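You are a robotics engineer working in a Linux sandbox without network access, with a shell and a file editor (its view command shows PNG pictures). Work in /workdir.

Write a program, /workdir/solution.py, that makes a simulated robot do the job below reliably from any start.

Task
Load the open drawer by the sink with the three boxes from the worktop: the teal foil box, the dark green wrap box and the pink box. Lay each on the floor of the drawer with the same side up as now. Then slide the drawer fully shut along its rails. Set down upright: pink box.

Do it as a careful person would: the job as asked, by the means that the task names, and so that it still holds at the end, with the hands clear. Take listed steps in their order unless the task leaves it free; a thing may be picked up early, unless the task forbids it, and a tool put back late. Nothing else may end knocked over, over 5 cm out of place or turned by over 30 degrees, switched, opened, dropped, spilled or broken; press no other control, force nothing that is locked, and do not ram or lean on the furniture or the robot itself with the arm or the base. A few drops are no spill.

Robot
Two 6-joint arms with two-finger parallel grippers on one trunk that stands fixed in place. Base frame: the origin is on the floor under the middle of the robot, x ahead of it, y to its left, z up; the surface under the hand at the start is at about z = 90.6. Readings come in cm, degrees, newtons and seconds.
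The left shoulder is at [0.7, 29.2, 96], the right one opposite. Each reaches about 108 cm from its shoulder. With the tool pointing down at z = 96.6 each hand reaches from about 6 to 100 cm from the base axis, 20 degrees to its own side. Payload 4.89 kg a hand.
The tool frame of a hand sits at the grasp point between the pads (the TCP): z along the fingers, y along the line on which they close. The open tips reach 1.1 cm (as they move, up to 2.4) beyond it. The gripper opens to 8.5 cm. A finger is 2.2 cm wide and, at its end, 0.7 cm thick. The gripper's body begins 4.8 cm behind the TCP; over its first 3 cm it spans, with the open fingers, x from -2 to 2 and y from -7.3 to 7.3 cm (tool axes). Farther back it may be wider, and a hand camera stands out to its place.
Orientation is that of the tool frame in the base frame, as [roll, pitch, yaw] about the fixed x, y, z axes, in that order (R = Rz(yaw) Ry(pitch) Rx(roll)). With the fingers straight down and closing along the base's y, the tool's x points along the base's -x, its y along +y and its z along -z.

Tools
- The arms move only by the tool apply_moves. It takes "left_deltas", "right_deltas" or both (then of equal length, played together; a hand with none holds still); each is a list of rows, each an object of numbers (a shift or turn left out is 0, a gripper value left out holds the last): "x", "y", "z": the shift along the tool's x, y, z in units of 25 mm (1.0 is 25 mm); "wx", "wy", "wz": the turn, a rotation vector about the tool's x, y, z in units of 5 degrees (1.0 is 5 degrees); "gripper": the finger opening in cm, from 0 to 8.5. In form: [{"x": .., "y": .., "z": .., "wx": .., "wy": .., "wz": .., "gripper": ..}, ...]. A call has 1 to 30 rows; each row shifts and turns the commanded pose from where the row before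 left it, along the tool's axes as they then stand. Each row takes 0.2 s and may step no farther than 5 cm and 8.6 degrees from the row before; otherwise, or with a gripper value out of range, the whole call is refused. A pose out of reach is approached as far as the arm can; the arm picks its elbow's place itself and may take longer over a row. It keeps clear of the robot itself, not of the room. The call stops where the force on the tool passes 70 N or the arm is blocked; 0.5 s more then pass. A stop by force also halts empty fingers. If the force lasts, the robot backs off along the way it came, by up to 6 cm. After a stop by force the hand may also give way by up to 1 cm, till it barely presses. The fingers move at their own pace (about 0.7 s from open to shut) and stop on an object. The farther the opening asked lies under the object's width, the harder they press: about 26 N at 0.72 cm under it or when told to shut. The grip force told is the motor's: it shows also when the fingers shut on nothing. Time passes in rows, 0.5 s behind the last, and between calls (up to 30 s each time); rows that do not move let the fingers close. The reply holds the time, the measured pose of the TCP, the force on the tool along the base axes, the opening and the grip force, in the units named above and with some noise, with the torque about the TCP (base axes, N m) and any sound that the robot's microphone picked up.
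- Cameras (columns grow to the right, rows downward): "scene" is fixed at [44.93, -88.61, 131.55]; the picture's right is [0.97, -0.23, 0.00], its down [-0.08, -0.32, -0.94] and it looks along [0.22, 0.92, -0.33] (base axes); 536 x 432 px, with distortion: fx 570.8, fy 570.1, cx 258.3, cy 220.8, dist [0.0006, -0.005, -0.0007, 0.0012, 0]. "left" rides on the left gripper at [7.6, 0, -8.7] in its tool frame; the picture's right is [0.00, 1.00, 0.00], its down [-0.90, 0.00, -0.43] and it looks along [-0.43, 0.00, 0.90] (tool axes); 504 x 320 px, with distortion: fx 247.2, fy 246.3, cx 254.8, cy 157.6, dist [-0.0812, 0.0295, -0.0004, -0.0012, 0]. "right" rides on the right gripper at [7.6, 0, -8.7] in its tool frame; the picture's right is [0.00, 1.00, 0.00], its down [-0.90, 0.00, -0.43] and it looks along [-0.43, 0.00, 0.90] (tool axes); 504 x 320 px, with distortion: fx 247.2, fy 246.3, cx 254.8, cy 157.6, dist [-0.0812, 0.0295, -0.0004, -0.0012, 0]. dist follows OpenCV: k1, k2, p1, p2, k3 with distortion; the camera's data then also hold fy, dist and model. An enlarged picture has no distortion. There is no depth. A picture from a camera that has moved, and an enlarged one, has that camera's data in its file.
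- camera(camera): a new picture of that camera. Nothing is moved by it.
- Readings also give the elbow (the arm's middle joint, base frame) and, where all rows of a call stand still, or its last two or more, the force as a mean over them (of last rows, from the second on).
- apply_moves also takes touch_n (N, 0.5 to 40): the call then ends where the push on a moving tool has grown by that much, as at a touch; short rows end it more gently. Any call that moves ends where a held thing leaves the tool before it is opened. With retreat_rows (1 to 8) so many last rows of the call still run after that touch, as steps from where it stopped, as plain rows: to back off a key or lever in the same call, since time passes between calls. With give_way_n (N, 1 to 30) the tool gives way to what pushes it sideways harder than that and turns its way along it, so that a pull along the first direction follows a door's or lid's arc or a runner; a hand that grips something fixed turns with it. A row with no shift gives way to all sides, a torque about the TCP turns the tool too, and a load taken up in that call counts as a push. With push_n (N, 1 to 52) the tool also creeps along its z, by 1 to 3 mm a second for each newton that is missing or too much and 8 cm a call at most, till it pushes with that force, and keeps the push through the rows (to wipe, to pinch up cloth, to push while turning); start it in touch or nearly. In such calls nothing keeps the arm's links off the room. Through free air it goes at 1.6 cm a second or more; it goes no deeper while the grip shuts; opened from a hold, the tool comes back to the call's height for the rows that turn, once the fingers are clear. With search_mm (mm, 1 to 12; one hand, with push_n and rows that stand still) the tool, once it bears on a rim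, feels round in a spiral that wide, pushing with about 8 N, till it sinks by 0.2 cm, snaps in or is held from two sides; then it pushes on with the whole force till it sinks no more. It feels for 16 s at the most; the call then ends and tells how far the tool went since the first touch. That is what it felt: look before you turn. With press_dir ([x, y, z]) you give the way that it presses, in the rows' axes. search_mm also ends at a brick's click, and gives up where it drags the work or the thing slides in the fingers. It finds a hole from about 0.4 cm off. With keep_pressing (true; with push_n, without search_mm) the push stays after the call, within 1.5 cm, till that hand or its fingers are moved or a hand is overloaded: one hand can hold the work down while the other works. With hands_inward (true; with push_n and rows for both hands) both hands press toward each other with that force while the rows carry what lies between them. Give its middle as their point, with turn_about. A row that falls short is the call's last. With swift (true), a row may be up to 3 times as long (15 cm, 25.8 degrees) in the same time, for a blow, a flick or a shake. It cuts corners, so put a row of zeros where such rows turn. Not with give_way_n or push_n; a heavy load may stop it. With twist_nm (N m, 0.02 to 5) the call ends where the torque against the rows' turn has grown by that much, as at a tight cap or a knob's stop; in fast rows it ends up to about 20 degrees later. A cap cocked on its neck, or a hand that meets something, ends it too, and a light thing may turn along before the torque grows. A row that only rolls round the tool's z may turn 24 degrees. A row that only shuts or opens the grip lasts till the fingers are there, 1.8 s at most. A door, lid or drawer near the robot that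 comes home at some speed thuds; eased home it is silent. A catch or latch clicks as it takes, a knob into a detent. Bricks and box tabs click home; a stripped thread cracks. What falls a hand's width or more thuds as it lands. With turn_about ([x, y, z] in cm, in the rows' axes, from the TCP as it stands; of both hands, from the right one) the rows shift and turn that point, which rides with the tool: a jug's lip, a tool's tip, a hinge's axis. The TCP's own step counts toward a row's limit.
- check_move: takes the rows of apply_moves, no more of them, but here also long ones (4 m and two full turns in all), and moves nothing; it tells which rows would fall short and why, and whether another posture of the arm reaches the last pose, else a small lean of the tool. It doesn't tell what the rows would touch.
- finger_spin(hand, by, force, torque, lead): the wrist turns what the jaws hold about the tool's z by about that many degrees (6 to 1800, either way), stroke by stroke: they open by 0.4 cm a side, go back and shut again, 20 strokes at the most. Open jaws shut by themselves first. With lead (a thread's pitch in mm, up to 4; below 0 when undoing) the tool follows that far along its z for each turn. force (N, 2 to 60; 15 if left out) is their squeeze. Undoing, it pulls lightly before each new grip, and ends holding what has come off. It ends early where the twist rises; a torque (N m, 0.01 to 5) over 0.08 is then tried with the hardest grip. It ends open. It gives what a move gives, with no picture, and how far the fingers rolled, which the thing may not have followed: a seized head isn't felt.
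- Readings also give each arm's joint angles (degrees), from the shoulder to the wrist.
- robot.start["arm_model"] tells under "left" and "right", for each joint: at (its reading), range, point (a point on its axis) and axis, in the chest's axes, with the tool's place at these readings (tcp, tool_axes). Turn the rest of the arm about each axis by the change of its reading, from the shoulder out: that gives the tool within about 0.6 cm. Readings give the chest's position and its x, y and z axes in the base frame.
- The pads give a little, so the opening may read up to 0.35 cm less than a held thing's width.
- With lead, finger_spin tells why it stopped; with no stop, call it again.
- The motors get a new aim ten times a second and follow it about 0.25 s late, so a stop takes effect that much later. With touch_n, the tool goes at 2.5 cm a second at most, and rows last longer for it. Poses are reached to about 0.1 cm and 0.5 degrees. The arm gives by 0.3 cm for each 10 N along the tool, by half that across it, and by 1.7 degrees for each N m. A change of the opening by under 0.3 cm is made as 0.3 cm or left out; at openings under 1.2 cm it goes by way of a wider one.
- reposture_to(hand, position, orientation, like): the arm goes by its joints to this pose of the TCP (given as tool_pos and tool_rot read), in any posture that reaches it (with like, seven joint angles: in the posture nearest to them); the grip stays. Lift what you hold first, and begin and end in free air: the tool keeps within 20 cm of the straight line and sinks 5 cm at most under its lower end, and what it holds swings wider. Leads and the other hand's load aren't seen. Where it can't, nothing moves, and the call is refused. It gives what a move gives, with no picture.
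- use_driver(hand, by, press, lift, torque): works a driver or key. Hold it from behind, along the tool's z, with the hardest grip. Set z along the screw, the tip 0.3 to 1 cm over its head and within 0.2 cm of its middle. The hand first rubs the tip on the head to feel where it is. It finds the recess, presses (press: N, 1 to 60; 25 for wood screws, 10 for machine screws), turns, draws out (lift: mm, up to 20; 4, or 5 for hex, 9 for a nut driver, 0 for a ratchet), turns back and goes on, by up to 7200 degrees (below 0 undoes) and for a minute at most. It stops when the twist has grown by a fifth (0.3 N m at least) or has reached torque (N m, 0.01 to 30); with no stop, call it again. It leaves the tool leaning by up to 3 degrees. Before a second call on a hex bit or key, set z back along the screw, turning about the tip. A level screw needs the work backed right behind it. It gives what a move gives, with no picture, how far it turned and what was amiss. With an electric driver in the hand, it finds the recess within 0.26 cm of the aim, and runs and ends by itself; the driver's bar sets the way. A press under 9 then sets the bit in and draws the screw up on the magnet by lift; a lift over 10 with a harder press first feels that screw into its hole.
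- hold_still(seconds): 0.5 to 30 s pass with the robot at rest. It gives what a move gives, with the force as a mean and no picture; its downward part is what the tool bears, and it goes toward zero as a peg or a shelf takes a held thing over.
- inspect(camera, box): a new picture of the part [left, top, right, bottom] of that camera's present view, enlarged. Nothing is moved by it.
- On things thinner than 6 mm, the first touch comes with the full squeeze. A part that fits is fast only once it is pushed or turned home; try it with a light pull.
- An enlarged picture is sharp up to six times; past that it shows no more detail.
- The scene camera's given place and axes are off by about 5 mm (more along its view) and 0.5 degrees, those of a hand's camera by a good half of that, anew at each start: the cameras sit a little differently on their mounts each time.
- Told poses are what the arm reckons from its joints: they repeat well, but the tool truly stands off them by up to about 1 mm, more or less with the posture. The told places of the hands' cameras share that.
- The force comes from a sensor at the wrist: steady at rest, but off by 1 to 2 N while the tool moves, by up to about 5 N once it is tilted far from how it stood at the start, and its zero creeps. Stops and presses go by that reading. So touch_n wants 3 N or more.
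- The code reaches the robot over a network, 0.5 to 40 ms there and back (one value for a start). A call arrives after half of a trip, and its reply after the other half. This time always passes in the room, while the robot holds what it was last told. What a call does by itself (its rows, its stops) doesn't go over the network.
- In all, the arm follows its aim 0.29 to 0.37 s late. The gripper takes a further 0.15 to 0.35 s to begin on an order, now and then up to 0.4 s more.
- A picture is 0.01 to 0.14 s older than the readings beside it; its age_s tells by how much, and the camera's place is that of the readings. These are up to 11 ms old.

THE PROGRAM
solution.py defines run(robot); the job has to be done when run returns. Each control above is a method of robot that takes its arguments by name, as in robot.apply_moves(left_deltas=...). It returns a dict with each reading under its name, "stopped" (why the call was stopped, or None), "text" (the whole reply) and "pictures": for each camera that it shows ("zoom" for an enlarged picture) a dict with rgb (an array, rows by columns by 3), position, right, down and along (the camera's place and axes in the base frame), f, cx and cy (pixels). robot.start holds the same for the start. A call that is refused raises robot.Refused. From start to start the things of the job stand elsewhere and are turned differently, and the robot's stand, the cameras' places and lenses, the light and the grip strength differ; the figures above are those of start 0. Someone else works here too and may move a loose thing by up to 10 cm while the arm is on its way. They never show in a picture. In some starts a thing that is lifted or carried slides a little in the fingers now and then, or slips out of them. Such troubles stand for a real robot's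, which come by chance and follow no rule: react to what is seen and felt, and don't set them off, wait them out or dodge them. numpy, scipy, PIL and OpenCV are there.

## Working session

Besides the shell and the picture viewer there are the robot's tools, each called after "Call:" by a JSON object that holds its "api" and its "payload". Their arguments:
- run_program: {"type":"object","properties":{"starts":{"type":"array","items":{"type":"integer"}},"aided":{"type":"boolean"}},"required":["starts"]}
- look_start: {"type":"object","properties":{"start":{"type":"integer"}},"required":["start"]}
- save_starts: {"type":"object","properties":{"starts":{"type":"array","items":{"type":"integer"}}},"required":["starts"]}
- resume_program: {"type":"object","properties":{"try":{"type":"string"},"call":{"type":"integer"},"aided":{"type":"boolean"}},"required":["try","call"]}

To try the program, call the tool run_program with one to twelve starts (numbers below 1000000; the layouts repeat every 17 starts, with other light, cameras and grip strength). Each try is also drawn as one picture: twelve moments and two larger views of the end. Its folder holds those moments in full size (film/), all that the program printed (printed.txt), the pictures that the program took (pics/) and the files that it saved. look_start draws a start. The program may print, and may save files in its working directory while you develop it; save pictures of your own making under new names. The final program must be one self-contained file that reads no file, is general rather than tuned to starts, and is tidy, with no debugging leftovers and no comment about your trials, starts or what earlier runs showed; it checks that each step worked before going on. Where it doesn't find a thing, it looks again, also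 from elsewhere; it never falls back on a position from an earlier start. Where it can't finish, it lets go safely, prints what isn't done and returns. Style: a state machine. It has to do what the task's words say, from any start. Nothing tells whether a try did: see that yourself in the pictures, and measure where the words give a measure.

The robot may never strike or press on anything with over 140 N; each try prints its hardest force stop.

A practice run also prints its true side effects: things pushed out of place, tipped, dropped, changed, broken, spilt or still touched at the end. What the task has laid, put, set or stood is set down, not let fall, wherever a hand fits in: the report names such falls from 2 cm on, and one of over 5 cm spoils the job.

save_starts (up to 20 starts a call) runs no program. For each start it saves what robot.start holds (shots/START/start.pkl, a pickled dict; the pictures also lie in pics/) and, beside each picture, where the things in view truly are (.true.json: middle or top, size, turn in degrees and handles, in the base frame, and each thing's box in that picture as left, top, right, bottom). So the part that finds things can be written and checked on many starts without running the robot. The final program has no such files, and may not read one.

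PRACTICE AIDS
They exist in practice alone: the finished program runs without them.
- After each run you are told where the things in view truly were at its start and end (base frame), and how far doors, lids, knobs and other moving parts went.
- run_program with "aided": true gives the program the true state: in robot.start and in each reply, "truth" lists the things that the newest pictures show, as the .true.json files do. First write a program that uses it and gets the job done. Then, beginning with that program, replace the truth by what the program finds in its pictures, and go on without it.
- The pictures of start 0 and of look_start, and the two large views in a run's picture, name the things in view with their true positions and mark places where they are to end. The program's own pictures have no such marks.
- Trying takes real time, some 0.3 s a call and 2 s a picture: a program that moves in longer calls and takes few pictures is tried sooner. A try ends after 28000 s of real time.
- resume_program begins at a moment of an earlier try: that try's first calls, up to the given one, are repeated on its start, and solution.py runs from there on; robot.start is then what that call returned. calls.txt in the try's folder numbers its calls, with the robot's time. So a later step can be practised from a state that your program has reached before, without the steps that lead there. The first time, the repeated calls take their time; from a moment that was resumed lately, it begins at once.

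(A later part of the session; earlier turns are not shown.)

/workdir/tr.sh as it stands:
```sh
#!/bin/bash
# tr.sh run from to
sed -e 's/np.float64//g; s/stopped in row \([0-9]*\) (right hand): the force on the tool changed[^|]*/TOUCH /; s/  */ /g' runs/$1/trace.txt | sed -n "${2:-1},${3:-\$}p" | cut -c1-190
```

Call:
{"api": "run_program", "payload": {"starts": [35,36,37,38,39,40], "aided": true}}

```text
start 35: the program ran to its end; ended at 1205 s after 842 calls; force stops 0; side effects: bags box tipped; wrap box was dropped, not set down; wrap box was let fall 13 cm into its place; picture: runs/014_start35/film.png
truly, at the start (base frame, cm): foil box middle [82.2, -12.6, 93.9], turned 135.0 degrees; wrap cabinet drawer inside top [59.2, 1.4, 73.2], turned -135.0 degrees; wrap box middle [95.2, -7.3, 93.9], turned 135.0 degrees; zip bags box middle [62.9, -35.3, 95.4], turned -88.0 degrees; wrap cabinet drawer middle [56.5, 4.1, 77.0], slid to 39.0 (shut 0.0, open 40.0); lemon end middle [79.3, -28.1, 93.0], turned 135.0 degrees; carrot top middle [80.2, -31.6, 93.0], turned 135.0 degrees; scrap bowl middle [80.8, -29.6, 93.5], turned 135.0 degrees; cucumber end middle [82.8, -29.0, 93.0], turned 135.0 degrees
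truly, at the end (base frame, cm): foil box middle [51.9, -1.8, 75.7], turned 45.0 degrees; wrap box middle [58.2, 4.3, 75.7], turned -178.0 degrees; zip bags box middle [64.6, 11.2, 76.2], turned 135.0 degrees; wrap cabinet drawer middle [56.5, 4.1, 77.0], slid to 38.97 (shut 0.0, open 40.0); scrap bowl middle [80.8, -29.6, 93.5], turned 135.0 degrees
truly, parts that move: wrap cabinet drawer slides from 0 (shut) to 400 (open) mm: 390 at the start, 389.7 to 390.1 on the way, 389.7 at the end; tray cabinet drawer slides from 0 (shut) to 400 (open) mm: 0 at the start, 0 to 0 on the way, 0 at the end; wrap cabinet door turns from 0 (shut) to 100 (open) degrees: 0 at the start, 0 to 0 on the way, 0 at the end; syrup pump slides from 0 (shut) to 13 (open) mm: -0 at the start, -0 to -0 on the way, -0 at the end; kitchen tap spout turns from 0 (shut) to 60 (open) degrees: 0 at the start, 0 to 0 on the way, 0 at the end
[64.1] CARRY: the held thing left the tool (made on purpose)
[181.2] LOWER: the held thing left the tool (made on purpose)
[460.7] There is no room or reach to take the wrap box.
[521.6] There is no room or reach to take the wrap box.
[631.4] LOWER: the pink box did not come to rest where it should
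[688.9] LOWER: the pink box did not come to rest where it should
[746.0] LOWER: the pink box did not come to rest where it should
[802.5] LOWER: the pink box did not come to rest where it should
[858.0] LOWER: the pink box did not come to rest where it should
[914.0] LOWER: the pink box did not come to rest where it should
[970.4] LOWER: the pink box did not come to rest where it should
[1027.8] LOWER: the pink box did not come to rest where it should
[1083.8] LOWER: the pink box did not come to rest where it should
[1138.7] LOWER: the pink box did not come to rest where it should
[1195.6] LOWER: the pink box did not come to rest where it should
[1205.1] Not done: the wrap box is not laid in the drawer; the pink box is not laid in the drawer; the drawer is not shut.

start 36: the program ran to its end; ended at 326 s after 192 calls; force stops 0; side effects: none; picture: runs/014_start36/film.png
truly, at the start (base frame, cm): foil box middle [75.4, -10.8, 93.9], turned -57.0 degrees; wrap cabinet drawer inside top [55.7, -2.2, 73.2], turned -135.0 degrees; wrap box middle [90.9, -11.6, 93.9], turned 135.0 degrees; zip bags box middle [61.6, -40.2, 95.4], turned 135.0 degrees; wrap cabinet drawer middle [52.9, 0.6, 77.0], slid to 39.0 (shut 0.0, open 40.0); lemon end middle [75.0, -32.4, 93.0], turned 135.0 degrees; scrap bowl middle [76.4, -33.9, 93.5], turned 135.0 degrees; carrot top middle [75.9, -35.9, 93.0], turned 135.0 degrees; cucumber end middle [78.5, -33.3, 93.0], turned 135.0 degrees
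truly, at the end (base frame, cm): foil box middle [76.7, -33.8, 75.7], turned -135.0 degrees; wrap box middle [87.0, -22.7, 75.7], turned 45.0 degrees; zip bags box middle [82.0, -28.6, 77.2], turned 135.0 degrees; wrap cabinet drawer middle [80.5, -27.0, 77.0], slid to 0.0 (shut 0.0, open 40.0); scrap bowl middle [76.4, -33.9, 93.5], turned 135.0 degrees
truly, parts that move: wrap cabinet drawer slides from 0 (shut) to 400 (open) mm: 390 at the start, -0 to 390.4 on the way, 0 at the end; tray cabinet drawer slides from 0 (shut) to 400 (open) mm: 0 at the start, 0 to 0 on the way, 0 at the end; wrap cabinet door turns from 0 (shut) to 100 (open) degrees: 0 at the start, 0 to 0 on the way, 0 at the end; syrup pump slides from 0 (shut) to 13 (open) mm: -0 at the start, -0 to -0 on the way, -0 at the end; kitchen tap spout turns from 0 (shut) to 60 (open) degrees: 0 at the start, 0 to 0 on the way, 0 at the end
[44.4] CARRY: the held thing left the tool (made on purpose)
[165.4] CARRY: the held thing left the tool (made on purpose)
[326.4] All three boxes are in the drawer and it is shut.

start 37: the program ran to its end; ended at 394 s after 236 calls; force stops 0; side effects: none; picture: runs/014_start37/film.png
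truly, at the start (base frame, cm): foil box middle [78.4, -16.3, 93.9], turned 135.0 degrees; wrap cabinet drawer inside top [55.7, -2.2, 73.2], turned -135.0 degrees; wrap box middle [91.5, -11.0, 93.9], turned 135.0 degrees; zip bags box middle [62.2, -39.7, 95.4], turned 135.0 degrees; wrap cabinet drawer middle [52.9, 0.6, 77.0], slid to 39.0 (shut 0.0, open 40.0); lemon end middle [75.5, -31.8, 93.0], turned 135.0 degrees; scrap bowl middle [77.0, -33.3, 93.5], turned 135.0 degrees; carrot top middle [76.5, -35.3, 93.0], turned 135.0 degrees; cucumber end middle [79.0, -32.8, 93.0], turned 135.0 degrees
truly, at the end (base frame, cm): foil box middle [76.0, -33.2, 75.7], turned 45.0 degrees; wrap box middle [86.6, -22.7, 75.7], turned 45.0 degrees; zip bags box middle [81.6, -28.2, 77.2], turned 135.0 degrees; wrap cabinet drawer middle [80.5, -27.0, 77.0], slid to 0.0 (shut 0.0, open 40.0); scrap bowl middle [77.0, -33.3, 93.5], turned 135.0 degrees
truly, parts that move: wrap cabinet drawer slides from 0 (shut) to 400 (open) mm: 390 at the start, -0 to 390.4 on the way, 0 at the end; tray cabinet drawer slides from 0 (shut) to 400 (open) mm: 0 at the start, 0 to 0 on the way, 0 at the end; wrap cabinet door turns from 0 (shut) to 100 (open) degrees: 0 at the start, 0 to 0 on the way, 0 at the end; syrup pump slides from 0 (shut) to 13 (open) mm: -0 at the start, -0 to -0 on the way, -0 at the end; kitchen tap spout turns from 0 (shut) to 60 (open) degrees: 0 at the start, 0 to 0 on the way, 0 at the end
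[67.3] LOWER: the held thing left the tool (made on purpose)
[187.0] CARRY: the held thing left the tool (made on purpose)
[393.6] All three boxes are in the drawer and it is shut.

start 38: the program ran to its end; ended at 427 s after 251 calls; force stops 0; side effects: none; picture: runs/014_start38/film.png
truly, at the start (base frame, cm): foil box middle [79.8, -11.7, 93.9], turned 142.0 degrees; wrap cabinet drawer inside top [59.2, -5.7, 73.2], turned -135.0 degrees; wrap box middle [96.2, -13.4, 93.9], turned 135.0 degrees; zip bags box middle [66.2, -46.0, 95.4], turned -11.0 degrees; wrap cabinet drawer middle [56.5, -3.0, 77.0], slid to 39.0 (shut 0.0, open 40.0); lemon end middle [80.2, -34.2, 93.0], turned 135.0 degrees; scrap bowl middle [81.7, -35.7, 93.5], turned 135.0 degrees; carrot top middle [81.1, -37.7, 93.0], turned 135.0 degrees
truly, at the end (base frame, cm): foil box middle [79.8, -36.9, 75.7], turned 45.0 degrees; wrap box middle [90.2, -26.0, 75.7], turned 45.0 degrees; zip bags box middle [85.3, -31.7, 77.2], turned -45.0 degrees; wrap cabinet drawer middle [84.1, -30.5, 77.0], slid to 0.0 (shut 0.0, open 40.0); lemon end middle [80.2, -34.2, 93.0], turned 135.0 degrees; scrap bowl middle [81.7, -35.7, 93.5], turned 135.0 degrees; cucumber end middle [83.7, -35.2, 93.0], turned 135.0 degrees; carrot top middle [81.1, -37.7, 93.0], turned 135.0 degrees
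truly, parts that move: wrap cabinet drawer slides from 0 (shut) to 400 (open) mm: 390 at the start, -0 to 390.2 on the way, 0 at the end; tray cabinet drawer slides from 0 (shut) to 400 (open) mm: 0 at the start, 0 to 0 on the way, 0 at the end; wrap cabinet door turns from 0 (shut) to 100 (open) degrees: 0 at the start, 0 to 0 on the way, 0 at the end; syrup pump slides from 0 (shut) to 13 (open) mm: -0 at the start, -0 to -0 on the way, -0 at the end; kitchen tap spout turns from 0 (shut) to 60 (open) degrees: 0 at the start, 0 to 0 on the way, 0 at the end
[40.7] CARRY: the held thing left the tool (made on purpose)
[235.8] LOWER: the held thing left the tool (made on purpose)
[274.6] There is no room or reach to take the wrap box.
[426.6] All three boxes are in the drawer and it is shut.

start 39: the program ran to its end; ended at 475 s after 333 calls; force stops 0; side effects: foil box was dropped, not set down; foil box was let fall 17 cm into its place; picture: runs/014_start39/film.png
truly, at the start (base frame, cm): foil box middle [84.1, -10.9, 93.9], turned -32.0 degrees; wrap cabinet drawer inside top [62.8, -2.2, 73.2], turned -135.0 degrees; wrap box middle [98.9, -10.7, 93.9], turned 135.0 degrees; zip bags box middle [68.1, -37.7, 95.4], turned -72.0 degrees; wrap cabinet drawer middle [60.0, 0.6, 77.0], slid to 39.0 (shut 0.0, open 40.0); lemon end middle [82.9, -31.5, 93.0], turned 135.0 degrees; carrot top middle [83.8, -35.0, 93.0], turned 135.0 degrees
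truly, at the end (base frame, cm): foil box middle [55.1, -5.4, 75.7], turned -134.0 degrees; wrap cabinet drawer inside top [62.7, -2.1, 73.2], turned -135.0 degrees; wrap box middle [80.8, -11.9, 93.9], turned 54.0 degrees; zip bags box middle [68.1, -37.7, 95.4], turned -72.0 degrees; wrap cabinet drawer middle [60.0, 0.6, 77.0], slid to 39.02 (shut 0.0, open 40.0); scrap bowl middle [84.4, -33.0, 93.5], turned 135.0 degrees; carrot top middle [83.8, -35.0, 93.0], turned 135.0 degrees; empty peach tea can middle [112.6, -7.6, 97.5], turned -170.0 degrees
truly, parts that move: wrap cabinet drawer slides from 0 (shut) to 400 (open) mm: 390 at the start, 390 to 390.2 on the way, 390.2 at the end; tray cabinet drawer slides from 0 (shut) to 400 (open) mm: 0 at the start, 0 to 0 on the way, 0 at the end; wrap cabinet door turns from 0 (shut) to 100 (open) degrees: 0 at the start, 0 to 0 on the way, 0 at the end; syrup pump slides from 0 (shut) to 13 (open) mm: -0 at the start, -0 to -0 on the way, -0 at the end
[228.6] CARRY: the held thing left the tool (made on purpose)
[370.3] CARRY: the held thing left the tool (made on purpose)
[439.8] PARK: the right hand fell short of its goal
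[442.1] PARK: the right hand fell short of its goal
[444.4] PARK: the right hand fell short of its goal
[446.7] PARK: the right hand fell short of its goal
[449.0] PARK: the right hand fell short of its goal
[451.4] PARK: the right hand fell short of its goal
[453.7] PARK: the right hand fell short of its goal
[466.6] LOWER: the right hand fell short of its goal
[468.8] RECOVER: the right hand fell short of its goal
[470.9] RECOVER: the right hand fell short of its goal
[472.9] RECOVER: the right hand fell short of its goal
[474.8] Not done: the wrap box is not laid in the drawer; the pink box is not laid in the drawer; the drawer is not shut.

start 40: the program ran to its end; ended at 412 s after 252 calls; force stops 0; side effects: none; picture: runs/014_start40/film.png
truly, at the start (base frame, cm): foil box middle [75.6, -11.0, 93.9], turned 131.0 degrees; wrap cabinet drawer inside top [55.7, -2.2, 73.2], turned -135.0 degrees; wrap box middle [92.6, -10.0, 93.9], turned 135.0 degrees; zip bags box middle [62.9, -40.8, 95.4], turned -157.0 degrees; wrap cabinet drawer middle [52.9, 0.6, 77.0], slid to 39.0 (shut 0.0, open 40.0); lemon end middle [76.6, -30.8, 93.0], turned 135.0 degrees; carrot top middle [77.5, -34.3, 93.0], turned 135.0 degrees; scrap bowl middle [78.1, -32.2, 93.5], turned 135.0 degrees; cucumber end middle [80.1, -31.7, 93.0], turned 135.0 degrees
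truly, at the end (base frame, cm): foil box middle [76.2, -33.3, 75.7], turned 45.0 degrees; wrap box middle [86.9, -22.7, 75.7], turned 45.0 degrees; zip bags box middle [81.6, -28.0, 77.2], turned 135.0 degrees; wrap cabinet drawer middle [80.5, -27.0, 77.0], slid to 0.0 (shut 0.0, open 40.0); scrap bowl middle [78.1, -32.2, 93.5], turned 135.0 degrees; carrot top middle [77.5, -34.3, 93.0], turned 135.0 degrees
truly, parts that move: wrap cabinet drawer slides from 0 (shut) to 400 (open) mm: 390 at the start, -0 to 390.3 on the way, 0 at the end; tray cabinet drawer slides from 0 (shut) to 400 (open) mm: 0 at the start, 0 to 0 on the way, 0 at the end; wrap cabinet door turns from 0 (shut) to 100 (open) degrees: 0 at the start, 0 to 0 on the way, 0 at the end; syrup pump slides from 0 (shut) to 13 (open) mm: -0 at the start, -0 to -0 on the way, -0 at the end; kitchen tap spout turns from 0 (shut) to 60 (open) degrees: 0 at the start, 0 to 0 on the way, 0 at the end
[42.2] CARRY: the held thing left the tool (made on purpose)
[207.9] CARRY: the held thing left the tool (made on purpose)
[412.4] All three boxes are in the drawer and it is shut.
```

```bash
cd /workdir && ./tr.sh 014_start35 | awk 'NR>=95' | grep -v "^ [0-9]* t" | head -150
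```

```text
 fit_drawer (array([59.39, 1.15, 73.17]), 135.01, (-13.18), (0.61))
 sight_flat foil box [3.3 7.65 2.52] [ -0.01 0. -178.99] r0.81 s0.65 err [0.1 0.25 0.01 1.1 ] ttilt 0
CHOOSE foil box
FIND wrap box
 find_bowl (array([-36.52, 6.5 , 20.3 ]), 0.67, array([-0.14, 0.4 , -0.01]))
 sight_flat wrap box [-31.26 -19.14 20.69] [ 0.01 -0.02 -89.66] r0.83 s0.91 err [ 0.2 -0.16 -0.02 0.42] ttilt 0
 sight_flat pink box [-28.14 23.34 22.21] [ -0.01 0.02 -43.12] r0.85 s0.87 err [-0.08 -0.06 0. -0.03] ttilt 0
 plan_place [ 3.37 -7.5 2.5 ]
GRASP wrap box
 plan_grasp (2.0, 20, 7.5)
 sight_near wrap box [-31.31 -19.05 20.67] [-0.02 0.04 89.9 ] r0.86 s0.92 err [ 0.3 -0.11 -0.04 -0.02] ttilt 0
 plan_grasp (2.0, 20, 7.5)
 sight_near wrap box [-31.3 -19.05 20.65] [-0.03 0.05 89.78] r0.86 s0.87 err [ 0.3 -0.12 -0.05 -0.13] ttilt 0
 sight_near wrap box [-31.28 -19.02 20.61] [ 0.02 -0.43 89.9 ] r0.85 s0.85 err [ 0.25 -0.07 -0.1 -0.02] ttilt 0
SLIDE wrap box
 plan_slide ['[-31.28 -19.02 20.7 ]', '[-22.27 -19.02 20.7 ]', '[-22.27 -10. 20.7 ]']
GRASP wrap box
 plan_grasp (0.0, 0, 7.5)
 sight_near wrap box [-22.23 -10.3 20.65] [ 0.12 -0.03 90.26] r0.88 s0.94 err [ 0.01 -0.13 -0.06 0.34] ttilt 0
 plan_grasp (0.0, 0, 7.5)
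 sight_near wrap box [-22.23 -9.59 20.65] [ 0.12 -0.05 90.21] r0.88 s0.94 err [ 0.72 -0.12 -0.06 0.29] ttilt 0
 sight_near wrap box [-22.21 -10.04 20.64] [ 0.34 -0.24 90. ] r0.86 s0.77 err [ 0.26 -0.14 -0.06 0.09] ttilt 0
CARRY wrap box
 plan_place [ 3.37 -7.5 2.5 ]
 plan_carry ['[-22.21 -10.04 22.78]', '[-22.21 -9. 22.78]', '[-20.93 -8.92 22.78]', '[-8.14 -8.18 22.74]', '[ 3.37 -7.5 22.7 ]']
 sight_near wrap box [-22.2 -9.03 22.72] [ 0.26 -0.5 90.05] r0.86 s0.77 err [ 0.21 -0.08 -0.09 0.14] ttilt 0
LOWER wrap box
 sight_near wrap box [ 3.55 -7.53 23.02] [-0.47 0.16 -0.06] r0.88 s0.64 err [ 0.45 -0.01 0.21 0.03] ttilt 1
 INJECT lower 5
!! LOWER: the held thing left the tool (made on purpose)
RECOVER wrap box
CHECK wrap box
 fit_drawer (array([59.41, 1.15, 73.15]), 135.02, (-13.2), (0.63))
CHOOSE wrap box
FIND wrap box
 find_bowl (array([-36.52, 6.75, 20.3 ]), 0.64, array([-0.31, 0.22, -0.01]))
 sight_flat wrap box [3.01 0.62 2.5 ] [ -0. -0. -175.66] r0.80 s0.42 err [ 0.2 -1.76 -0.01 7.43] ttilt 90
 sight_flat pink box [-28.11 23.36 22.22] [ -0.02 0.02 -43.09] r0.86 s0.85 err [-0.09 -0.09 0.01 -0.01] ttilt 0
 sight_flat foil box [3.18 7.5 2.51] [ -0. 0. -179.69] r0.78 s0.67 err [-0.02 0.09 -0. 0.39] ttilt 0
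 sight_flat wrap box [ 3.14 -1.14 2.53] [ 0. 0.01 177.68] r0.78 s0.67 err [-0.03 -0.01 0.02 0.77] ttilt 90
 sight_flat pink box [-27.93 23.19 22.22] [ 0.03 0. 136.41] r0.77 s0.71 err [-0.35 -0.09 0.01 -0.51] ttilt 0
GRASP wrap box
 plan_grasp (0.0, 0, 7.5)
 sight_near wrap box [ 3.89 -1.22 3.21] [ 1.67 -0.43 -2.59] r0.85 s0.80 err [-0.77 0.03 0.7 0.49] ttilt 90
 plan_grasp (0.0, 0, 7.5)
 sight_near wrap box [ 3.29 -0.86 3.08] [13.71 -0.47 -2.56] r0.77 s0.52 err [-0.16 -0.3 0.57 0.53] ttilt 90
 plan_grasp (0.0, 0, 7.5)
 sight_near wrap box [ 1.64 -0.09 2.02] [ 5.61 -2.23 -4.49] r0.84 s0.35 err [ 1.53 -0.98 -0.49 -1.4 ] ttilt 90
 plan_grasp (0.0, 0, 7.5)
 sight_near wrap box [ 3.48 -0.87 3.13] [13.11 -0.05 -2.58] r0.82 s0.67 err [-0.35 -0.3 0.62 0.51] ttilt 90
 plan_grasp (0.0, 0, 7.5)
 sight_near wrap box [1.23 0.42 1.29] [ 2.98 -0.24 -3.09] r0.83 s0.34 err [ 1.97 -1.47 -1.22 -0.01] ttilt 90
CHOOSE wrap box
FIND wrap box
 find_bowl (array([-36.52, 6.75, 20.3 ]), 0.67, array([-0.31, 0.22, -0.01]))
 sight_flat wrap box [3.02 0.63 2.5 ] [ -0. -0. -175.8] r0.80 s0.45 err [ 0.19 -1.78 -0.01 7.28] ttilt 90
 sight_flat pink box [-28.15 23.35 22.22] [ -0.02 0.02 -43.27] r0.86 s0.92 err [-0.08 -0.06 0.01 -0.18] ttilt 0
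 sight_flat foil box [3.1 7.49 2.5 ] [ 0. -0.01 0.36] r0.77 s0.66 err [-0.09 0.09 -0.01 0.45] ttilt 0
 sight_flat wrap box [ 3.12 -1.1 2.53] [-0. -0. -2.51] r0.79 s0.63 err [-0. -0.06 0.02 0.57] ttilt 90
 sight_flat pink box [-28.01 23.2 22.23] [ -0.04 0.01 -43.51] r0.77 s0.79 err [-0.28 -0.04 0.02 -0.43] ttilt 0
GRASP wrap box
 plan_grasp (0.0, 0, 7.5)
 sight_near wrap box [ 3.87 -1.22 3.2 ] [ 1.63 -0.57 -2.59] r0.85 s0.80 err [-0.76 0.03 0.69 0.49] ttilt 90
 plan_grasp (0.0, 0, 7.5)
 sight_near wrap box [ 3.17 -0.92 3.02] [10.08 -0.76 -2.71] r0.74 s0.51 err [-0.04 -0.23 0.51 0.37] ttilt 90
 plan_grasp (0.0, 0, 7.5)
 sight_near wrap box [ 3.46 -0.74 3.36] [22.18 -0.22 -2.75] r0.82 s0.70 err [-0.32 -0.43 0.85 0.33] ttilt 90
 plan_grasp (0.0, 0, 7.5)
 sight_near wrap box [2.44 0.03 3.31] [36.69 -2.72 -3.37] r0.86 s0.61 err [ 0.74 -1.14 0.8 -0.29] ttilt 90
 plan_grasp (4.0, 0, 6.4)
 sight_near wrap box [3.31 1.7 0.78] [39.68 -0.73 -3.32] r0.82 s0.56 err [-0.04 -2.86 -1.73 -0.24] ttilt 90
CHOOSE wrap box
FIND wrap box
 find_bowl (array([-36.52, 6.75, 20.3 ]), 0.67, array([-0.31, 0.22, -0.01]))
 sight_flat wrap box [ 3.04 -0.66 2.5 ] [ -0. -0. 177.54] r0.80 s0.61 err [ 0.1 -0.49 -0.01 0.63] ttilt 90
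 sight_flat pink box [-28.11 23.31 22.22] [ -0.02 0.03 -43.23] r0.85 s0.90 err [-0.13 -0.06 0.01 -0.14] ttilt 0
 sight_flat foil box [3.14 7.51 2.5 ] [ -0. 0.01 -179.67] r0.79 s0.67 err [-0.06 0.11 -0. 0.41] ttilt 0
 sight_flat wrap box [ 3.09 -1.12 2.53] [ 0.01 0.02 177.7 ] r0.79 s0.68 err [ 0.02 -0.03 0.02 0.78] ttilt 90
 sight_flat pink box [-28. 23.2 22.23] [ -0.03 0.02 -43.48] r0.78 s0.82 err [-0.29 -0.05 0.03 -0.4 ] ttilt 0
GRASP wrap box
 plan_grasp (0.0, 0, 7.5)
 sight_near wrap box [ 3.88 -1.23 3.22] [ 1.55 -0.55 -2.62] r0.85 s0.79 err [-0.77 0.03 0.71 0.46] ttilt 90
 plan_grasp (0.0, 0, 7.5)
 sight_near wrap box [ 3.39 -1. 3.09] [ 9.47 -0.44 -2.58] r0.77 s0.62 err [-0.26 -0.17 0.58 0.51] ttilt 90
 plan_grasp (0.0, 0, 7.5)
 sight_near wrap box [ 3.23 -0.66 3.13] [20.67 -0.33 -2.62] r0.85 s0.64 err [-0.09 -0.5 0.62 0.47] ttilt 90
 plan_grasp (0.0, 0, 7.5)
 sight_near wrap box [ 2.5 -0.41 2.81] [20.74 -3.69 -3.41] r0.86 s0.53 err [ 0.65 -0.71 0.3 -0.32] ttilt 90
 plan_grasp (0.0, 0, 7.5)
 sight_near wrap box [0.85 2.2 0.05] [24.75 4.55 -1.22] r0.87 s0.53 err [ 2.44 -3.23 -2.46 1.87] ttilt 90
CHOOSE wrap box
FIND wrap box
 find_bowl (array([-36.52, 6.75, 20.3 ]), 0.67, array([-0.31, 0.22, -0.01]))
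 sight_flat wrap box [ 3.02 -0.66 2.5 ] [ -0. -0. 177.6] r0.81 s0.61 err [ 0.12 -0.49 -0.01 0.68] ttilt 90
 sight_flat pink box [-28.14 23.36 22.21] [ 0.02 -0.02 136.82] r0.87 s0.84 err [-0.08 -0.08 0. -0.1 ] ttilt 0
 sight_flat foil box [3.11 7.52 2.5 ] [ 0. -0.01 0.31] r0.78 s0.67 err [-0.09 0.12 -0.01 0.39] ttilt 0
 sight_flat wrap box [ 3.13 -1.11 2.53] [ 0. 0. 177.55] r0.79 s0.63 err [-0.01 -0.05 0.02 0.63] ttilt 90
 sight_flat pink box [-27.98 23.21 22.22] [ -0.03 0.01 -43.51] r0.78 s0.75 err [-0.29 -0.07 0.02 -0.42] ttilt 0
GRASP wrap box
 plan_grasp (0.0, 0, 7.5)
 sight_near wrap box [ 3.89 -1.21 3.19] [ 2.55 -0.54 -2.59] r0.85 s0.79 err [-0.78 0.01 0.68 0.49] ttilt 90
 plan_grasp (0.0, 0, 7.5)
 sight_near wrap box [ 3.36 -0.85 3.1 ] [13.87 -0.33 -2.6 ] r0.79 s0.54 err [-0.23 -0.31 0.59 0.48] ttilt 90
 plan_grasp (0.0, 0, 7.5)
 sight_near wrap box [ 1.59 -0.07 1.95] [ 4.79 -2.1 -4.24] r0.84 s0.34 err [ 1.58 -0.99 -0.56 -1.16] ttilt 90
 plan_grasp (0.0, 0, 7.5)
 sight_near wrap box [1.44 0.46 1.12] [ 6.82 -0.99 -2.74] r0.77 s0.47 err [ 1.76 -1.52 -1.39 0.34] ttilt 90
 plan_grasp None
DRAG wrap box
!! There is no room or reach to take the wrap box.
CHOOSE wrap box
FIND wrap box
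 find_bowl (array([-36.27, 6.5 , 20.3 ]), 0.68, array([-0.31, 0.57, -0.01]))
 sight_flat wrap box [3.1 0.61 2.5 ] [ -0. -0. -175.57] r0.81 s0.44 err [ 0.11 -1.76 -0.01 7.52] ttilt 90
 sight_flat pink box [-28.16 23.35 22.21] [ 0.01 -0.02 136.92] r0.87 s0.86 err [-0.07 -0.06 0. 0.01] ttilt 0
 sight_flat foil box [3.14 7.48 2.5 ] [ -0. 0.01 -179.64] r0.79 s0.68 err [-0.06 0.08 -0. 0.45] ttilt 0
 sight_flat wrap box [ 3.16 -1.16 2.53] [-0.01 -0. -2.36] r0.78 s0.69 err [-0.05 0. 0.02 0.73] ttilt 90
 sight_flat pink box [-27.99 23.2 22.21] [ 0.02 -0.02 136.55] r0.78 s0.75 err [-0.29 -0.06 0. -0.37] ttilt 0
GRASP wrap box
 plan_grasp (0.0, 0, 7.5)
 sight_near wrap box [ 3.93 -1.27 3.23] [ 0.55 -0.48 -2.59] r0.86 s0.78 err [-0.82 0.08 0.72 0.5 ] ttilt 90
 plan_grasp (0.0, 0, 7.5)
 sight_near wrap box [ 3.39 -0.97 3.08] [ 9.44 -0.36 -2.67] r0.72 s0.52 err [-0.27 -0.2 0.57 0.42] ttilt 90
 plan_grasp (0.0, 0, 7.5)
 sight_near wrap box [ 3.31 -0.6 3.16] [22.16 -0.03 -2.61] r0.84 s0.72 err [-0.17 -0.56 0.65 0.47] ttilt 90
 plan_grasp (0.0, 0, 7.5)
 sight_near wrap box [ 2.23 -0.1 2.74] [27.47 -3.77 -3.58] r0.86 s0.54 err [ 0.94 -1. 0.23 -0.49] ttilt 90
 plan_grasp None
DRAG wrap box
!! There is no room or reach to take the wrap box.
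CHOOSE wrap box
FIND wrap box
 find_bowl (array([-36.52, 6.5 , 20.3 ]), 0.66, array([-0.14, 0.4 , -0.01]))
 sight_flat wrap box [ 3.04 -0.66 2.5 ] [ -0. -0. 177.57] r0.80 s0.61 err [ 0.1 -0.49 -0.01 0.65] ttilt 90
 sight_flat pink box [-28.11 23.33 22.21] [ 0.01 -0.02 136.68] r0.87 s0.88 err [-0.11 -0.07 0. -0.24] ttilt 0
 sight_flat foil box [3.13 7.51 2.5 ] [ 0. -0.01 0.38] r0.78 s0.70 err [-0.07 0.1 -0. 0.47] ttilt 0
 sight_flat wrap box [ 3.14 -1.11 2.53] [ 0. 0. 177.57] r0.78 s0.61 err [-0.02 -0.05 0.02 0.66] ttilt 90
 sight_flat pink box [-28.01 23.22 22.23] [ -0.03 0.03 -43.49] r0.77 s0.77 err [-0.26 -0.05 0.02 -0.4 ] ttilt 0
GRASP wrap box
 plan_grasp (0.0, 0, 7.5)
 sight_near wrap box [ 3.95 -1.24 3.23] [ 1.61 -0.45 -2.6 ] r0.85 s0.79 err [-0.84 0.04 0.72 0.48] ttilt 90
 plan_grasp (0.0, 0, 7.5)
 sight_near wrap box [ 3.35 -0.98 3.06] [ 9.3 -0.45 -2.59] r0.75 s0.57 err [-0.23 -0.18 0.55 0.5 ] ttilt 90
 plan_grasp (0.0, 0, 7.5)
 sight_near wrap box [ 3.31 -0.67 3.14] [19.86 -0.18 -2.6 ] r0.83 s0.64 err [-0.17 -0.49 0.63 0.49] ttilt 90
 plan_grasp (0.0, 0, 7.5)
 sight_near wrap box [ 2.72 -0.46 2.89] [19.47 -3.3 -3.22] r0.86 s0.53 err [ 0.44 -0.67 0.39 -0.14] ttilt 90
 plan_grasp (0.0, 0, 7.5)
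 sight_near wrap box [1.03 1.38 0.41] [17.53 1.88 -1.22] r0.86 s0.39 err [ 2.22 -2.42 -2.1 1.86] ttilt 90
CHOOSE wrap box
```

```bash
cd /workdir && ./tr.sh 014_start39 | grep -v "^ [0-9]* t" | head -190 | cut -c1-150
```

```text
SURVEY None
 fit_drawer (array([63.03, -2.39, 72.77]), 135.03, (-13.35), (0.85))
 fit_drawer (array([62.75, -2.29, 73. ]), 135.15, (-13.29), (0.83))
CHOOSE None
FIND foil box
 find_bowl (array([-37.04, 6.5 , 20.3 ]), 0.62, array([ 0.03, -0.02, -0.2 ]))
 sight_flat foil box [-21.16 -8.87 20.65] [ -0.02 -0.01 102.79] r0.87 s0.92 err [-0.07 0.06 -0.25 -0.06] ttilt 0
 sight_flat wrap box [-31.38 -19.32 20.64] [ 0.01 0.05 -89.95] r0.86 s0.86 err [ 0.22 -0.18 -0.25 0.19] ttilt 0
 sight_flat pink box [-28.71 21.42 22.21] [ -0. -0.03 153.19] r0.82 s0.67 err [-0.01 -0.11 -0.19 0.34] ttilt 0
GRASP foil box
 plan_grasp (0.0, 0, 7.5)
 sight_near foil box [-21.12 -8.87 20.65] [ -0.02 0.01 102.85] r0.89 s0.95 err [-0.06 0.1 -0.24 -0.01] ttilt 0
 plan_grasp (0.0, 0, 7.5)
 sight_near foil box [-21.48 -7.16 20.67] [ -0.03 0. 102.86] r0.90 s0.81 err [-1.81 0.13 -0.23 0. ] ttilt 0
 plan_grasp (0.0, 0, 7.5)
 sight_near foil box [-21.09 -8.81 20.68] [ -0.03 -0. 102.94] r0.87 s0.90 err [-0.11 0.15 -0.22 0.08] ttilt 0
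 plan_grasp (0.0, 0, 7.5)
 sight_near foil box [-21.38 -7.57 20.69] [ -0.03 -0. 102.88] r0.90 s0.80 err [-1.39 0.14 -0.21 0.02] ttilt 0
 plan_grasp (0.0, 0, 7.5)
 sight_near foil box [-21.07 -8.84 20.69] [ -0.04 -0.01 102.94] r0.88 s0.92 err [-0.09 0.16 -0.21 0.09] ttilt 0
CHOOSE foil box
FIND foil box
 find_bowl (array([-37.04, 6.5 , 20.3 ]), 0.6, array([ 0.03, -0.02, -0.2 ]))
 sight_flat foil box [-21.19 -8.86 20.66] [ 0.02 0.01 -77.1 ] r0.87 s0.93 err [-0.09 0.03 -0.24 0.04] ttilt 0
 sight_flat wrap box [-31.43 -19.33 20.65] [-0.01 -0.05 90. ] r0.87 s0.86 err [ 0.2 -0.13 -0.25 0.14] ttilt 0
 sight_flat pink box [-28.72 21.41 22.21] [ 0. 0.03 -26.93] r0.81 s0.63 err [-0.01 -0.1 -0.19 0.22] ttilt 0
GRASP foil box
 plan_grasp (0.0, 0, 7.5)
 sight_near foil box [-21.11 -8.87 20.66] [ -0.03 0. 102.85] r0.89 s0.95 err [-0.06 0.11 -0.24 -0. ] ttilt 0
 plan_grasp (0.0, 0, 7.5)
 sight_near foil box [-21.48 -7.17 20.67] [ -0.03 0.01 102.88] r0.90 s0.80 err [-1.8 0.13 -0.23 0.03] ttilt 0
 plan_grasp (0.0, 0, 7.5)
 sight_near foil box [-21.07 -8.83 20.68] [ -0.03 -0. 102.94] r0.87 s0.90 err [-0.1 0.16 -0.22 0.08] ttilt 0
 plan_grasp (0.0, 0, 7.5)
 sight_near foil box [-21.47 -7.16 20.69] [ -0.04 -0.01 102.87] r0.89 s0.81 err [-1.81 0.14 -0.21 0.01] ttilt 0
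 plan_grasp (0.0, 0, 7.5)
 sight_near foil box [-21.09 -8.79 20.69] [ -0.04 -0.02 102.97] r0.87 s0.89 err [-0.13 0.15 -0.2 0.11] ttilt 0
CHOOSE foil box
FIND foil box
 find_bowl (array([-37.04, 6.5 , 20.3 ]), 0.65, array([ 0.03, -0.02, -0.2 ]))
 sight_flat foil box [-21.18 -8.87 20.65] [ 0.03 0.01 -77.13] r0.87 s0.93 err [-0.08 0.05 -0.25 0.02] ttilt 0
 sight_flat wrap box [-31.41 -19.3 20.64] [-0.01 -0.06 90.11] r0.87 s0.86 err [ 0.23 -0.14 -0.26 0.26] ttilt 0
 sight_flat pink box [-28.7 21.39 22.21] [ 0. 0.03 -26.94] r0.82 s0.66 err [-0.03 -0.09 -0.18 0.21] ttilt 0
GRASP foil box
 plan_grasp (0.0, 0, 7.5)
 sight_near foil box [-21.11 -8.85 20.66] [ -0.03 0. 102.86] r0.89 s0.94 err [-0.08 0.12 -0.24 0. ] ttilt 0
 plan_grasp (0.0, 0, 7.5)
 sight_near foil box [-21.47 -7.16 20.66] [ -0.03 0. 102.86] r0.90 s0.83 err [-1.81 0.14 -0.23 0. ] ttilt 0
 plan_grasp (0.0, 0, 7.5)
 sight_near foil box [-21.05 -8.89 20.68] [ -0.03 -0.01 102.91] r0.87 s0.86 err [-0.03 0.17 -0.22 0.05] ttilt 0
 plan_grasp (0.0, 0, 7.5)
 sight_near foil box [-21.47 -7.12 20.69] [ -0.03 -0.01 102.87] r0.89 s0.80 err [-1.85 0.15 -0.21 0.01] ttilt 0
 plan_grasp (0.0, 0, 7.5)
 sight_near foil box [-21.1 -8.78 20.69] [ -0.04 -0.02 102.96] r0.87 s0.90 err [-0.15 0.14 -0.21 0.11] ttilt 0
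CHOOSE foil box
FIND foil box
 find_bowl (array([-37.04, 6.5 , 20.3 ]), 0.61, array([ 0.03, -0.02, -0.2 ]))
 sight_flat foil box [-21.19 -8.85 20.66] [ -0.02 -0.01 102.91] r0.88 s0.93 err [-0.1 0.04 -0.24 0.06] ttilt 0
 sight_flat wrap box [-31.39 -19.29 20.64] [ 0.01 0.06 -89.98] r0.87 s0.86 err [ 0.24 -0.17 -0.26 0.17] ttilt 0
 sight_flat pink box [-28.68 21.37 22.21] [ 0.01 0.03 -26.86] r0.82 s0.65 err [-0.06 -0.07 -0.19 0.28] ttilt 0
GRASP foil box
 plan_grasp (0.0, 0, 7.5)
 sight_near foil box [-21.08 -8.87 20.66] [ -0.03 0. 102.85] r0.89 s0.94 err [-0.05 0.14 -0.24 -0. ] ttilt 0
 plan_grasp (0.0, 0, 7.5)
 sight_near foil box [-21.49 -7.15 20.67] [ -0.03 0. 102.87] r0.90 s0.80 err [-1.82 0.13 -0.23 0.01] ttilt 0
 plan_grasp (0.0, 0, 7.5)
 sight_near foil box [-21.09 -8.81 20.68] [ -0.03 -0.01 102.93] r0.87 s0.90 err [-0.12 0.14 -0.22 0.07] ttilt 0
 plan_grasp (0.0, 0, 7.5)
 sight_near foil box [-21.47 -7.17 20.68] [ -0.04 -0.01 102.84] r0.90 s0.81 err [-1.79 0.14 -0.22 -0.02] ttilt 0
 plan_grasp (0.0, 0, 7.5)
 sight_near foil box [-21.07 -8.83 20.69] [ -0.04 -0.02 102.98] r0.87 s0.89 err [-0.09 0.17 -0.2 0.13] ttilt 0
CHOOSE foil box
FIND foil box
 find_bowl (array([-37.04, 6.5 , 20.3 ]), 0.61, array([ 0.03, -0.02, -0.2 ]))
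 sight_flat foil box [-21.18 -8.84 20.66] [ -0.02 -0.01 102.86] r0.87 s0.93 err [-0.11 0.05 -0.24 0.01] ttilt 0
 sight_flat wrap box [-31.38 -19.33 20.64] [ 0.01 0.05 -90.05] r0.86 s0.86 err [ 0.21 -0.17 -0.25 0.1 ] ttilt 0
 sight_flat pink box [-28.71 21.43 22.2 ] [ 0.01 0.03 -26.79] r0.82 s0.68 err [-0. -0.11 -0.19 0.35] ttilt 0
GRASP foil box
 plan_grasp (0.0, 0, 7.5)
 sight_near foil box [-21.12 -8.83 20.65] [ -0.02 0. 102.89] r0.89 s0.94 err [-0.1 0.11 -0.24 0.04] ttilt 0
 plan_grasp (0.0, 0, 7.5)
 sight_near foil box [-21.47 -7.24 20.67] [ -0.03 0.01 102.89] r0.90 s0.79 err [-1.72 0.13 -0.23 0.04] ttilt 0
 plan_grasp (0.0, 0, 7.5)
 sight_near foil box [-21.1 -8.81 20.68] [ -0.03 0.01 102.94] r0.87 s0.87 err [-0.12 0.13 -0.22 0.09] ttilt 0
 plan_grasp (0.0, 0, 7.5)
 sight_near foil box [-21.46 -7.22 20.69] [ -0.03 0.01 102.85] r0.89 s0.79 err [-1.75 0.14 -0.21 -0.01] ttilt 0
 plan_grasp (0.0, 0, 7.5)
 sight_near foil box [-21.08 -8.81 20.7 ] [ -0.04 -0.01 102.95] r0.87 s0.89 err [-0.11 0.16 -0.2 0.1 ] ttilt 0
CHOOSE foil box
FIND foil box
 find_bowl (array([-37.04, 6.5 , 20.3 ]), 0.64, array([ 0.03, -0.02, -0.2 ]))
 sight_flat foil box [-21.18 -8.86 20.66] [ -0.02 -0.01 102.82] r0.87 s0.91 err [-0.09 0.05 -0.24 -0.03] ttilt 0
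 sight_flat wrap box [-31.42 -19.32 20.65] [ 0.01 0.04 -90.03] r0.86 s0.86 err [ 0.21 -0.14 -0.25 0.11] ttilt 0
 sight_flat pink box [-28.67 21.39 22.21] [ 0. 0.03 -27.05] r0.81 s0.69 err [-0.06 -0.1 -0.19 0.1 ] ttilt 0
GRASP foil box
 plan_grasp (0.0, 0, 7.5)
 sight_near foil box [-21.1 -8.87 20.66] [ -0.03 0.01 102.83] r0.89 s0.94 err [-0.06 0.12 -0.24 -0.03] ttilt 0
 plan_grasp (0.0, 0, 7.5)
 sight_near foil box [-21.45 -7.25 20.67] [ -0.03 0.02 102.85] r0.90 s0.80 err [-1.72 0.14 -0.22 -0.01] ttilt 0
 plan_grasp (0.0, 0, 7.5)
 sight_near foil box [-21.08 -8.81 20.69] [ -0.03 0.01 102.96] r0.87 s0.88 err [-0.11 0.15 -0.21 0.11] ttilt 0
 plan_grasp (0.0, 0, 7.5)
 sight_near foil box [-21.47 -7.24 20.69] [ -0.04 0. 102.85] r0.90 s0.80 err [-1.73 0.12 -0.2 -0.01] ttilt 0
 plan_grasp (0.0, 0, 7.5)
 sight_near foil box [-21.08 -8.82 20.7 ] [ -0.04 -0.01 102.93] r0.86 s0.89 err [-0.11 0.16 -0.2 0.08] ttilt 0
CHOOSE foil box
FIND foil box
 find_bowl (array([-36.54, 6.5 , 20.3 ]), 0.64, array([-0.33, 0.33, -0.2 ]))
 sight_flat foil box [-21.19 -8.85 20.65] [ -0.02 -0.01 102.87] r0.87 s0.93 err [-0.09 0.04 -0.25 0.01] ttilt 0
 sight_flat wrap box [-31.42 -19.31 20.65] [ 0.01 0.05 -89.95] r0.87 s0.85 err [ 0.22 -0.14 -0.25 0.2 ] ttilt 0
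 sight_flat pink box [-28.71 21.42 22.21] [ 0. 0.03 -26.89] r0.81 s0.66 err [-0.01 -0.1 -0.19 0.26] ttilt 0
GRASP foil box
 plan_grasp (0.0, 0, 7.5)
 sight_near foil box [-21.1 -8.88 20.65] [ -0.03 -0. 102.86] r0.89 s0.93 err [-0.05 0.12 -0.25 0.01] ttilt 0
 plan_grasp (0.0, 0, 7.5)
 sight_near foil box [-21.48 -7.17 20.66] [ -0.03 -0.01 102.85] r0.89 s0.81 err [-1.81 0.13 -0.23 -0.01] ttilt 0
 plan_grasp (0.0, 0, 7.5)
 sight_near foil box [-21.1 -8.8 20.68] [ -0.03 -0.02 102.94] r0.87 s0.86 err [-0.13 0.14 -0.22 0.08] ttilt 0
 plan_grasp (0.0, 0, 7.5)
 sight_near foil box [-21.08 -8.82 20.68] [ -0.03 -0.02 102.91] r0.90 s0.89 err [-0.1 0.15 -0.21 0.05] ttilt 0
 sight_near foil box [-20.82 -8.88 20.63] [ 0.03 -0.05 102.76] r0.80 s0.76 err [-0.1 0.2 -0.27 -0.1 ] ttilt 0
CARRY foil box
 plan_place [3.35 7.5 2.5 ]
 plan_carry ['[-20.82 -8.88 22.71]', '[-20.82 -8.88 22.71]', '[-19.61 -8.06 22.71]', '[-7.53 0.13 22.71]', '[ 3.35 7.5 22.7 ]']
 sight_near foil box [-20.8 -8.94 22.69] [ 0.02 0.21 102.85] r0.84 s0.78 err [-0.04 0.21 -0.21 -0. ] ttilt 0
 INJECT carry 21
!! CARRY: the held thing left the tool (made on purpose)
RECOVER foil box
CHECK foil box
 fit_drawer (array([62.66, -2.35, 73.29]), 135.04, (-13.09), (0.75))
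CHOOSE foil box
FIND foil box
 find_bowl (array([-37.04, 6.5 , 20.3 ]), 0.62, array([ 0.03, -0.02, -0.2 ]))
 sight_flat foil box [3.55 8.03 2.49] [ -0. 0.01 -177.5 ] r0.83 s0.79 err [ 0.1 -0.29 -0.2 0.64] ttilt 0
 sight_flat wrap box [-31.39 -19.32 20.65] [-0.01 -0.05 89.92] r0.83 s0.91 err [ 0.22 -0.16 -0.25 0.06] ttilt 0
 sight_flat pink box [-28.65 21.39 22.21] [ -0. 0.03 -26.97] r0.81 s0.68 err [-0.07 -0.11 -0.19 0.17] ttilt 0
 sight_flat foil box [3.66 7.89 2.51] [ 0.02 -0.02 2.5 ] r0.86 s0.83 err [-0.01 -0.14 -0.18 0.64] ttilt 0
 sight_flat wrap box [-31.38 -19.32 20.65] [-0.01 -0.05 89.85] r0.85 s0.73 err [ 0.21 -0.17 -0.24 -0. ] ttilt 0
 sight_flat pink box [-28.49 21.26 22.22] [ -0.02 0. -27.49] r0.78 s0.54 err [-0.28 -0.07 -0.18 -0.35] ttilt 0
 sight_tumbled pink box [-28.36 21.04 22.48] [ -0.74 2.27 -26.31] r0.78 s0.58 err [-0.5 0.07 0.08 0.84] ttilt 0
GRASP foil box
 plan_grasp (-4.0, 0, 6.4)
 sight_near foil box [4.13 7.64 2.94] [-1.64 -0.29 2.31] r0.83 s0.87 err [-0.47 0.11 0.24 0.45] ttilt 0
 plan_grasp (-3.0, 0, 6.4)
 sight_near foil box [2.89 7.67 2.83] [ 0.54 -0.15 2.34] r0.81 s0.72 err [0.76 0.05 0.14 0.49] ttilt 0
 plan_grasp (0.0, 0, 6.4)
 sight_near foil box [2.92 7.7 2.82] [ 1.65 -0.19 2.29] r0.84 s0.74 err [0.74 0.02 0.12 0.43] ttilt 0
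 sight_near foil box [2.36 7.6 2.54] [1.86 0.09 1.87] r0.76 s0.70 err [ 1.23 0.03 -0.26 0.02] ttilt 0
CARRY foil box
 plan_place [3.35 7.5 2.5 ]
 plan_carry ['[2.36 7.6 4.6 ]', '[2.36 7.6 4.6 ]', '[2.41 7.59 4.6 ]', '[2.91 7.54 4.55]', '[3.35 7.5 4.5 ]']
 sight_near foil box [3.2 7.65 4.56] [2.1 0.12 1.78] r0.78 s0.70 err [ 0.46 0.08 -0.14 -0.07] ttilt 1
LOWER foil box
 sight_near foil box [3.89 7.53 4.47] [-0.15 -0.51 0.2 ] r0.78 s0.65 err [-0.1 0.07 -0.22 -0.66] ttilt 1
CHECK foil box
 fit_drawer (array([62.68, -2.39, 73.26]), 134.99, (-13.07), (0.73))
 sight_flat foil box [3.4 7.71 2.52] [ -0.01 0. -178.97] r0.89 s0.79 err [-0.17 -0.11 -0.18 0.17] ttilt 0
CHOOSE foil box
FIND wrap box
 find_bowl (array([-37.04, 6.5 , 20.3 ]), 0.61, array([ 0.03, -0.02, -0.2 ]))
 sight_flat wrap box [-31.41 -19.31 20.64] [ 0.01 0.05 -90.02] r0.83 s0.91 err [ 0.22 -0.14 -0.25 0.13] ttilt 0
 sight_flat pink box [-28.71 21.4 22.21] [ 0. 0.03 -26.88] r0.82 s0.68 err [-0.01 -0.09 -0.19 0.27] ttilt 0
 plan_place [ 3.35 -7.5 2.5 ]
GRASP wrap box
 plan_grasp (5.0, 20, 7.5)
 sight_near wrap box [-31.38 -19.37 20.63] [-0.01 -0.04 89.75] r0.85 s0.96 err [ 0.17 -0.18 -0.27 -0.1 ] ttilt 0
 plan_grasp (5.0, 20, 7.5)
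 sight_near wrap box [-31.37 -19.36 20.62] [-0.02 -0.03 89.69] r0.86 s0.83 err [ 0.17 -0.19 -0.28 -0.16] ttilt 0
 sight_near wrap box [-31.31 -19.34 20.56] [ 0.12 -0.4 89.35] r0.84 s0.85 err [ 0.12 -0.18 -0.34 -0.5 ] ttilt 0
SLIDE wrap box
 plan_slide ['[-31.31 -19.34 20.7 ]', '[-22.29 -19.34 20.7 ]', '[-22.29 -8. 20.7 ]']
GRASP wrap box
 plan_grasp (0.0, 0, 7.5)
 sight_near wrap box [-22.1 -7.86 20.95] [ 0.12 0.1 89.98] r0.87 s0.63 err [ 0.6 -0.16 0.06 0.13] ttilt 0
 plan_grasp (0.0, 0, 7.5)
 sight_near wrap box [-22.09 -8.29 20.92] [ 0.11 0.1 89.96] r0.87 s0.60 err [ 0.17 -0.17 0.02 0.1 ] ttilt 0
 sight_near wrap box [-21.93 -8.42 20.58] [ 0.28 -0.22 89.54] r0.84 s0.79 err [-0.03 -0.12 -0.32 -0.31] ttilt 0
CARRY wrap box
 plan_place [ 3.35 -7.5 2.5 ]
 plan_carry ['[-21.93 -8.42 22.77]', '[-21.93 -8.42 22.77]', '[-20.67 -8.37 22.77]', '[-8.02 -7.91 22.73]', '[ 3.35 -7.5 22.7 ]']
 sight_near wrap box [-21.94 -8.39 22.76] [ 0.23 -0.13 89.76] r0.86 s0.76 err [-0. -0.12 -0.34 -0.09] ttilt 0
 INJECT carry 10
!! CARRY: the held thing left the tool (made on purpose)
RECOVER wrap box
CHECK wrap box
 fit_drawer (array([62.67, -2.35, 73.33]), 134.94, (-13.13), (0.67))
CHOOSE wrap box
FIND wrap box
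 find_bowl (array([-37.04, 6.5 , 20.3 ]), 0.61, array([ 0.03, -0.02, -0.2 ]))
 sight_flat wrap box [ -5.03 -10.13 20.7 ] [ -0. 0. -12.81] r0.58 s0.17 err [ 4.33 -3.27 5.1 -14.67] ttilt 66
```

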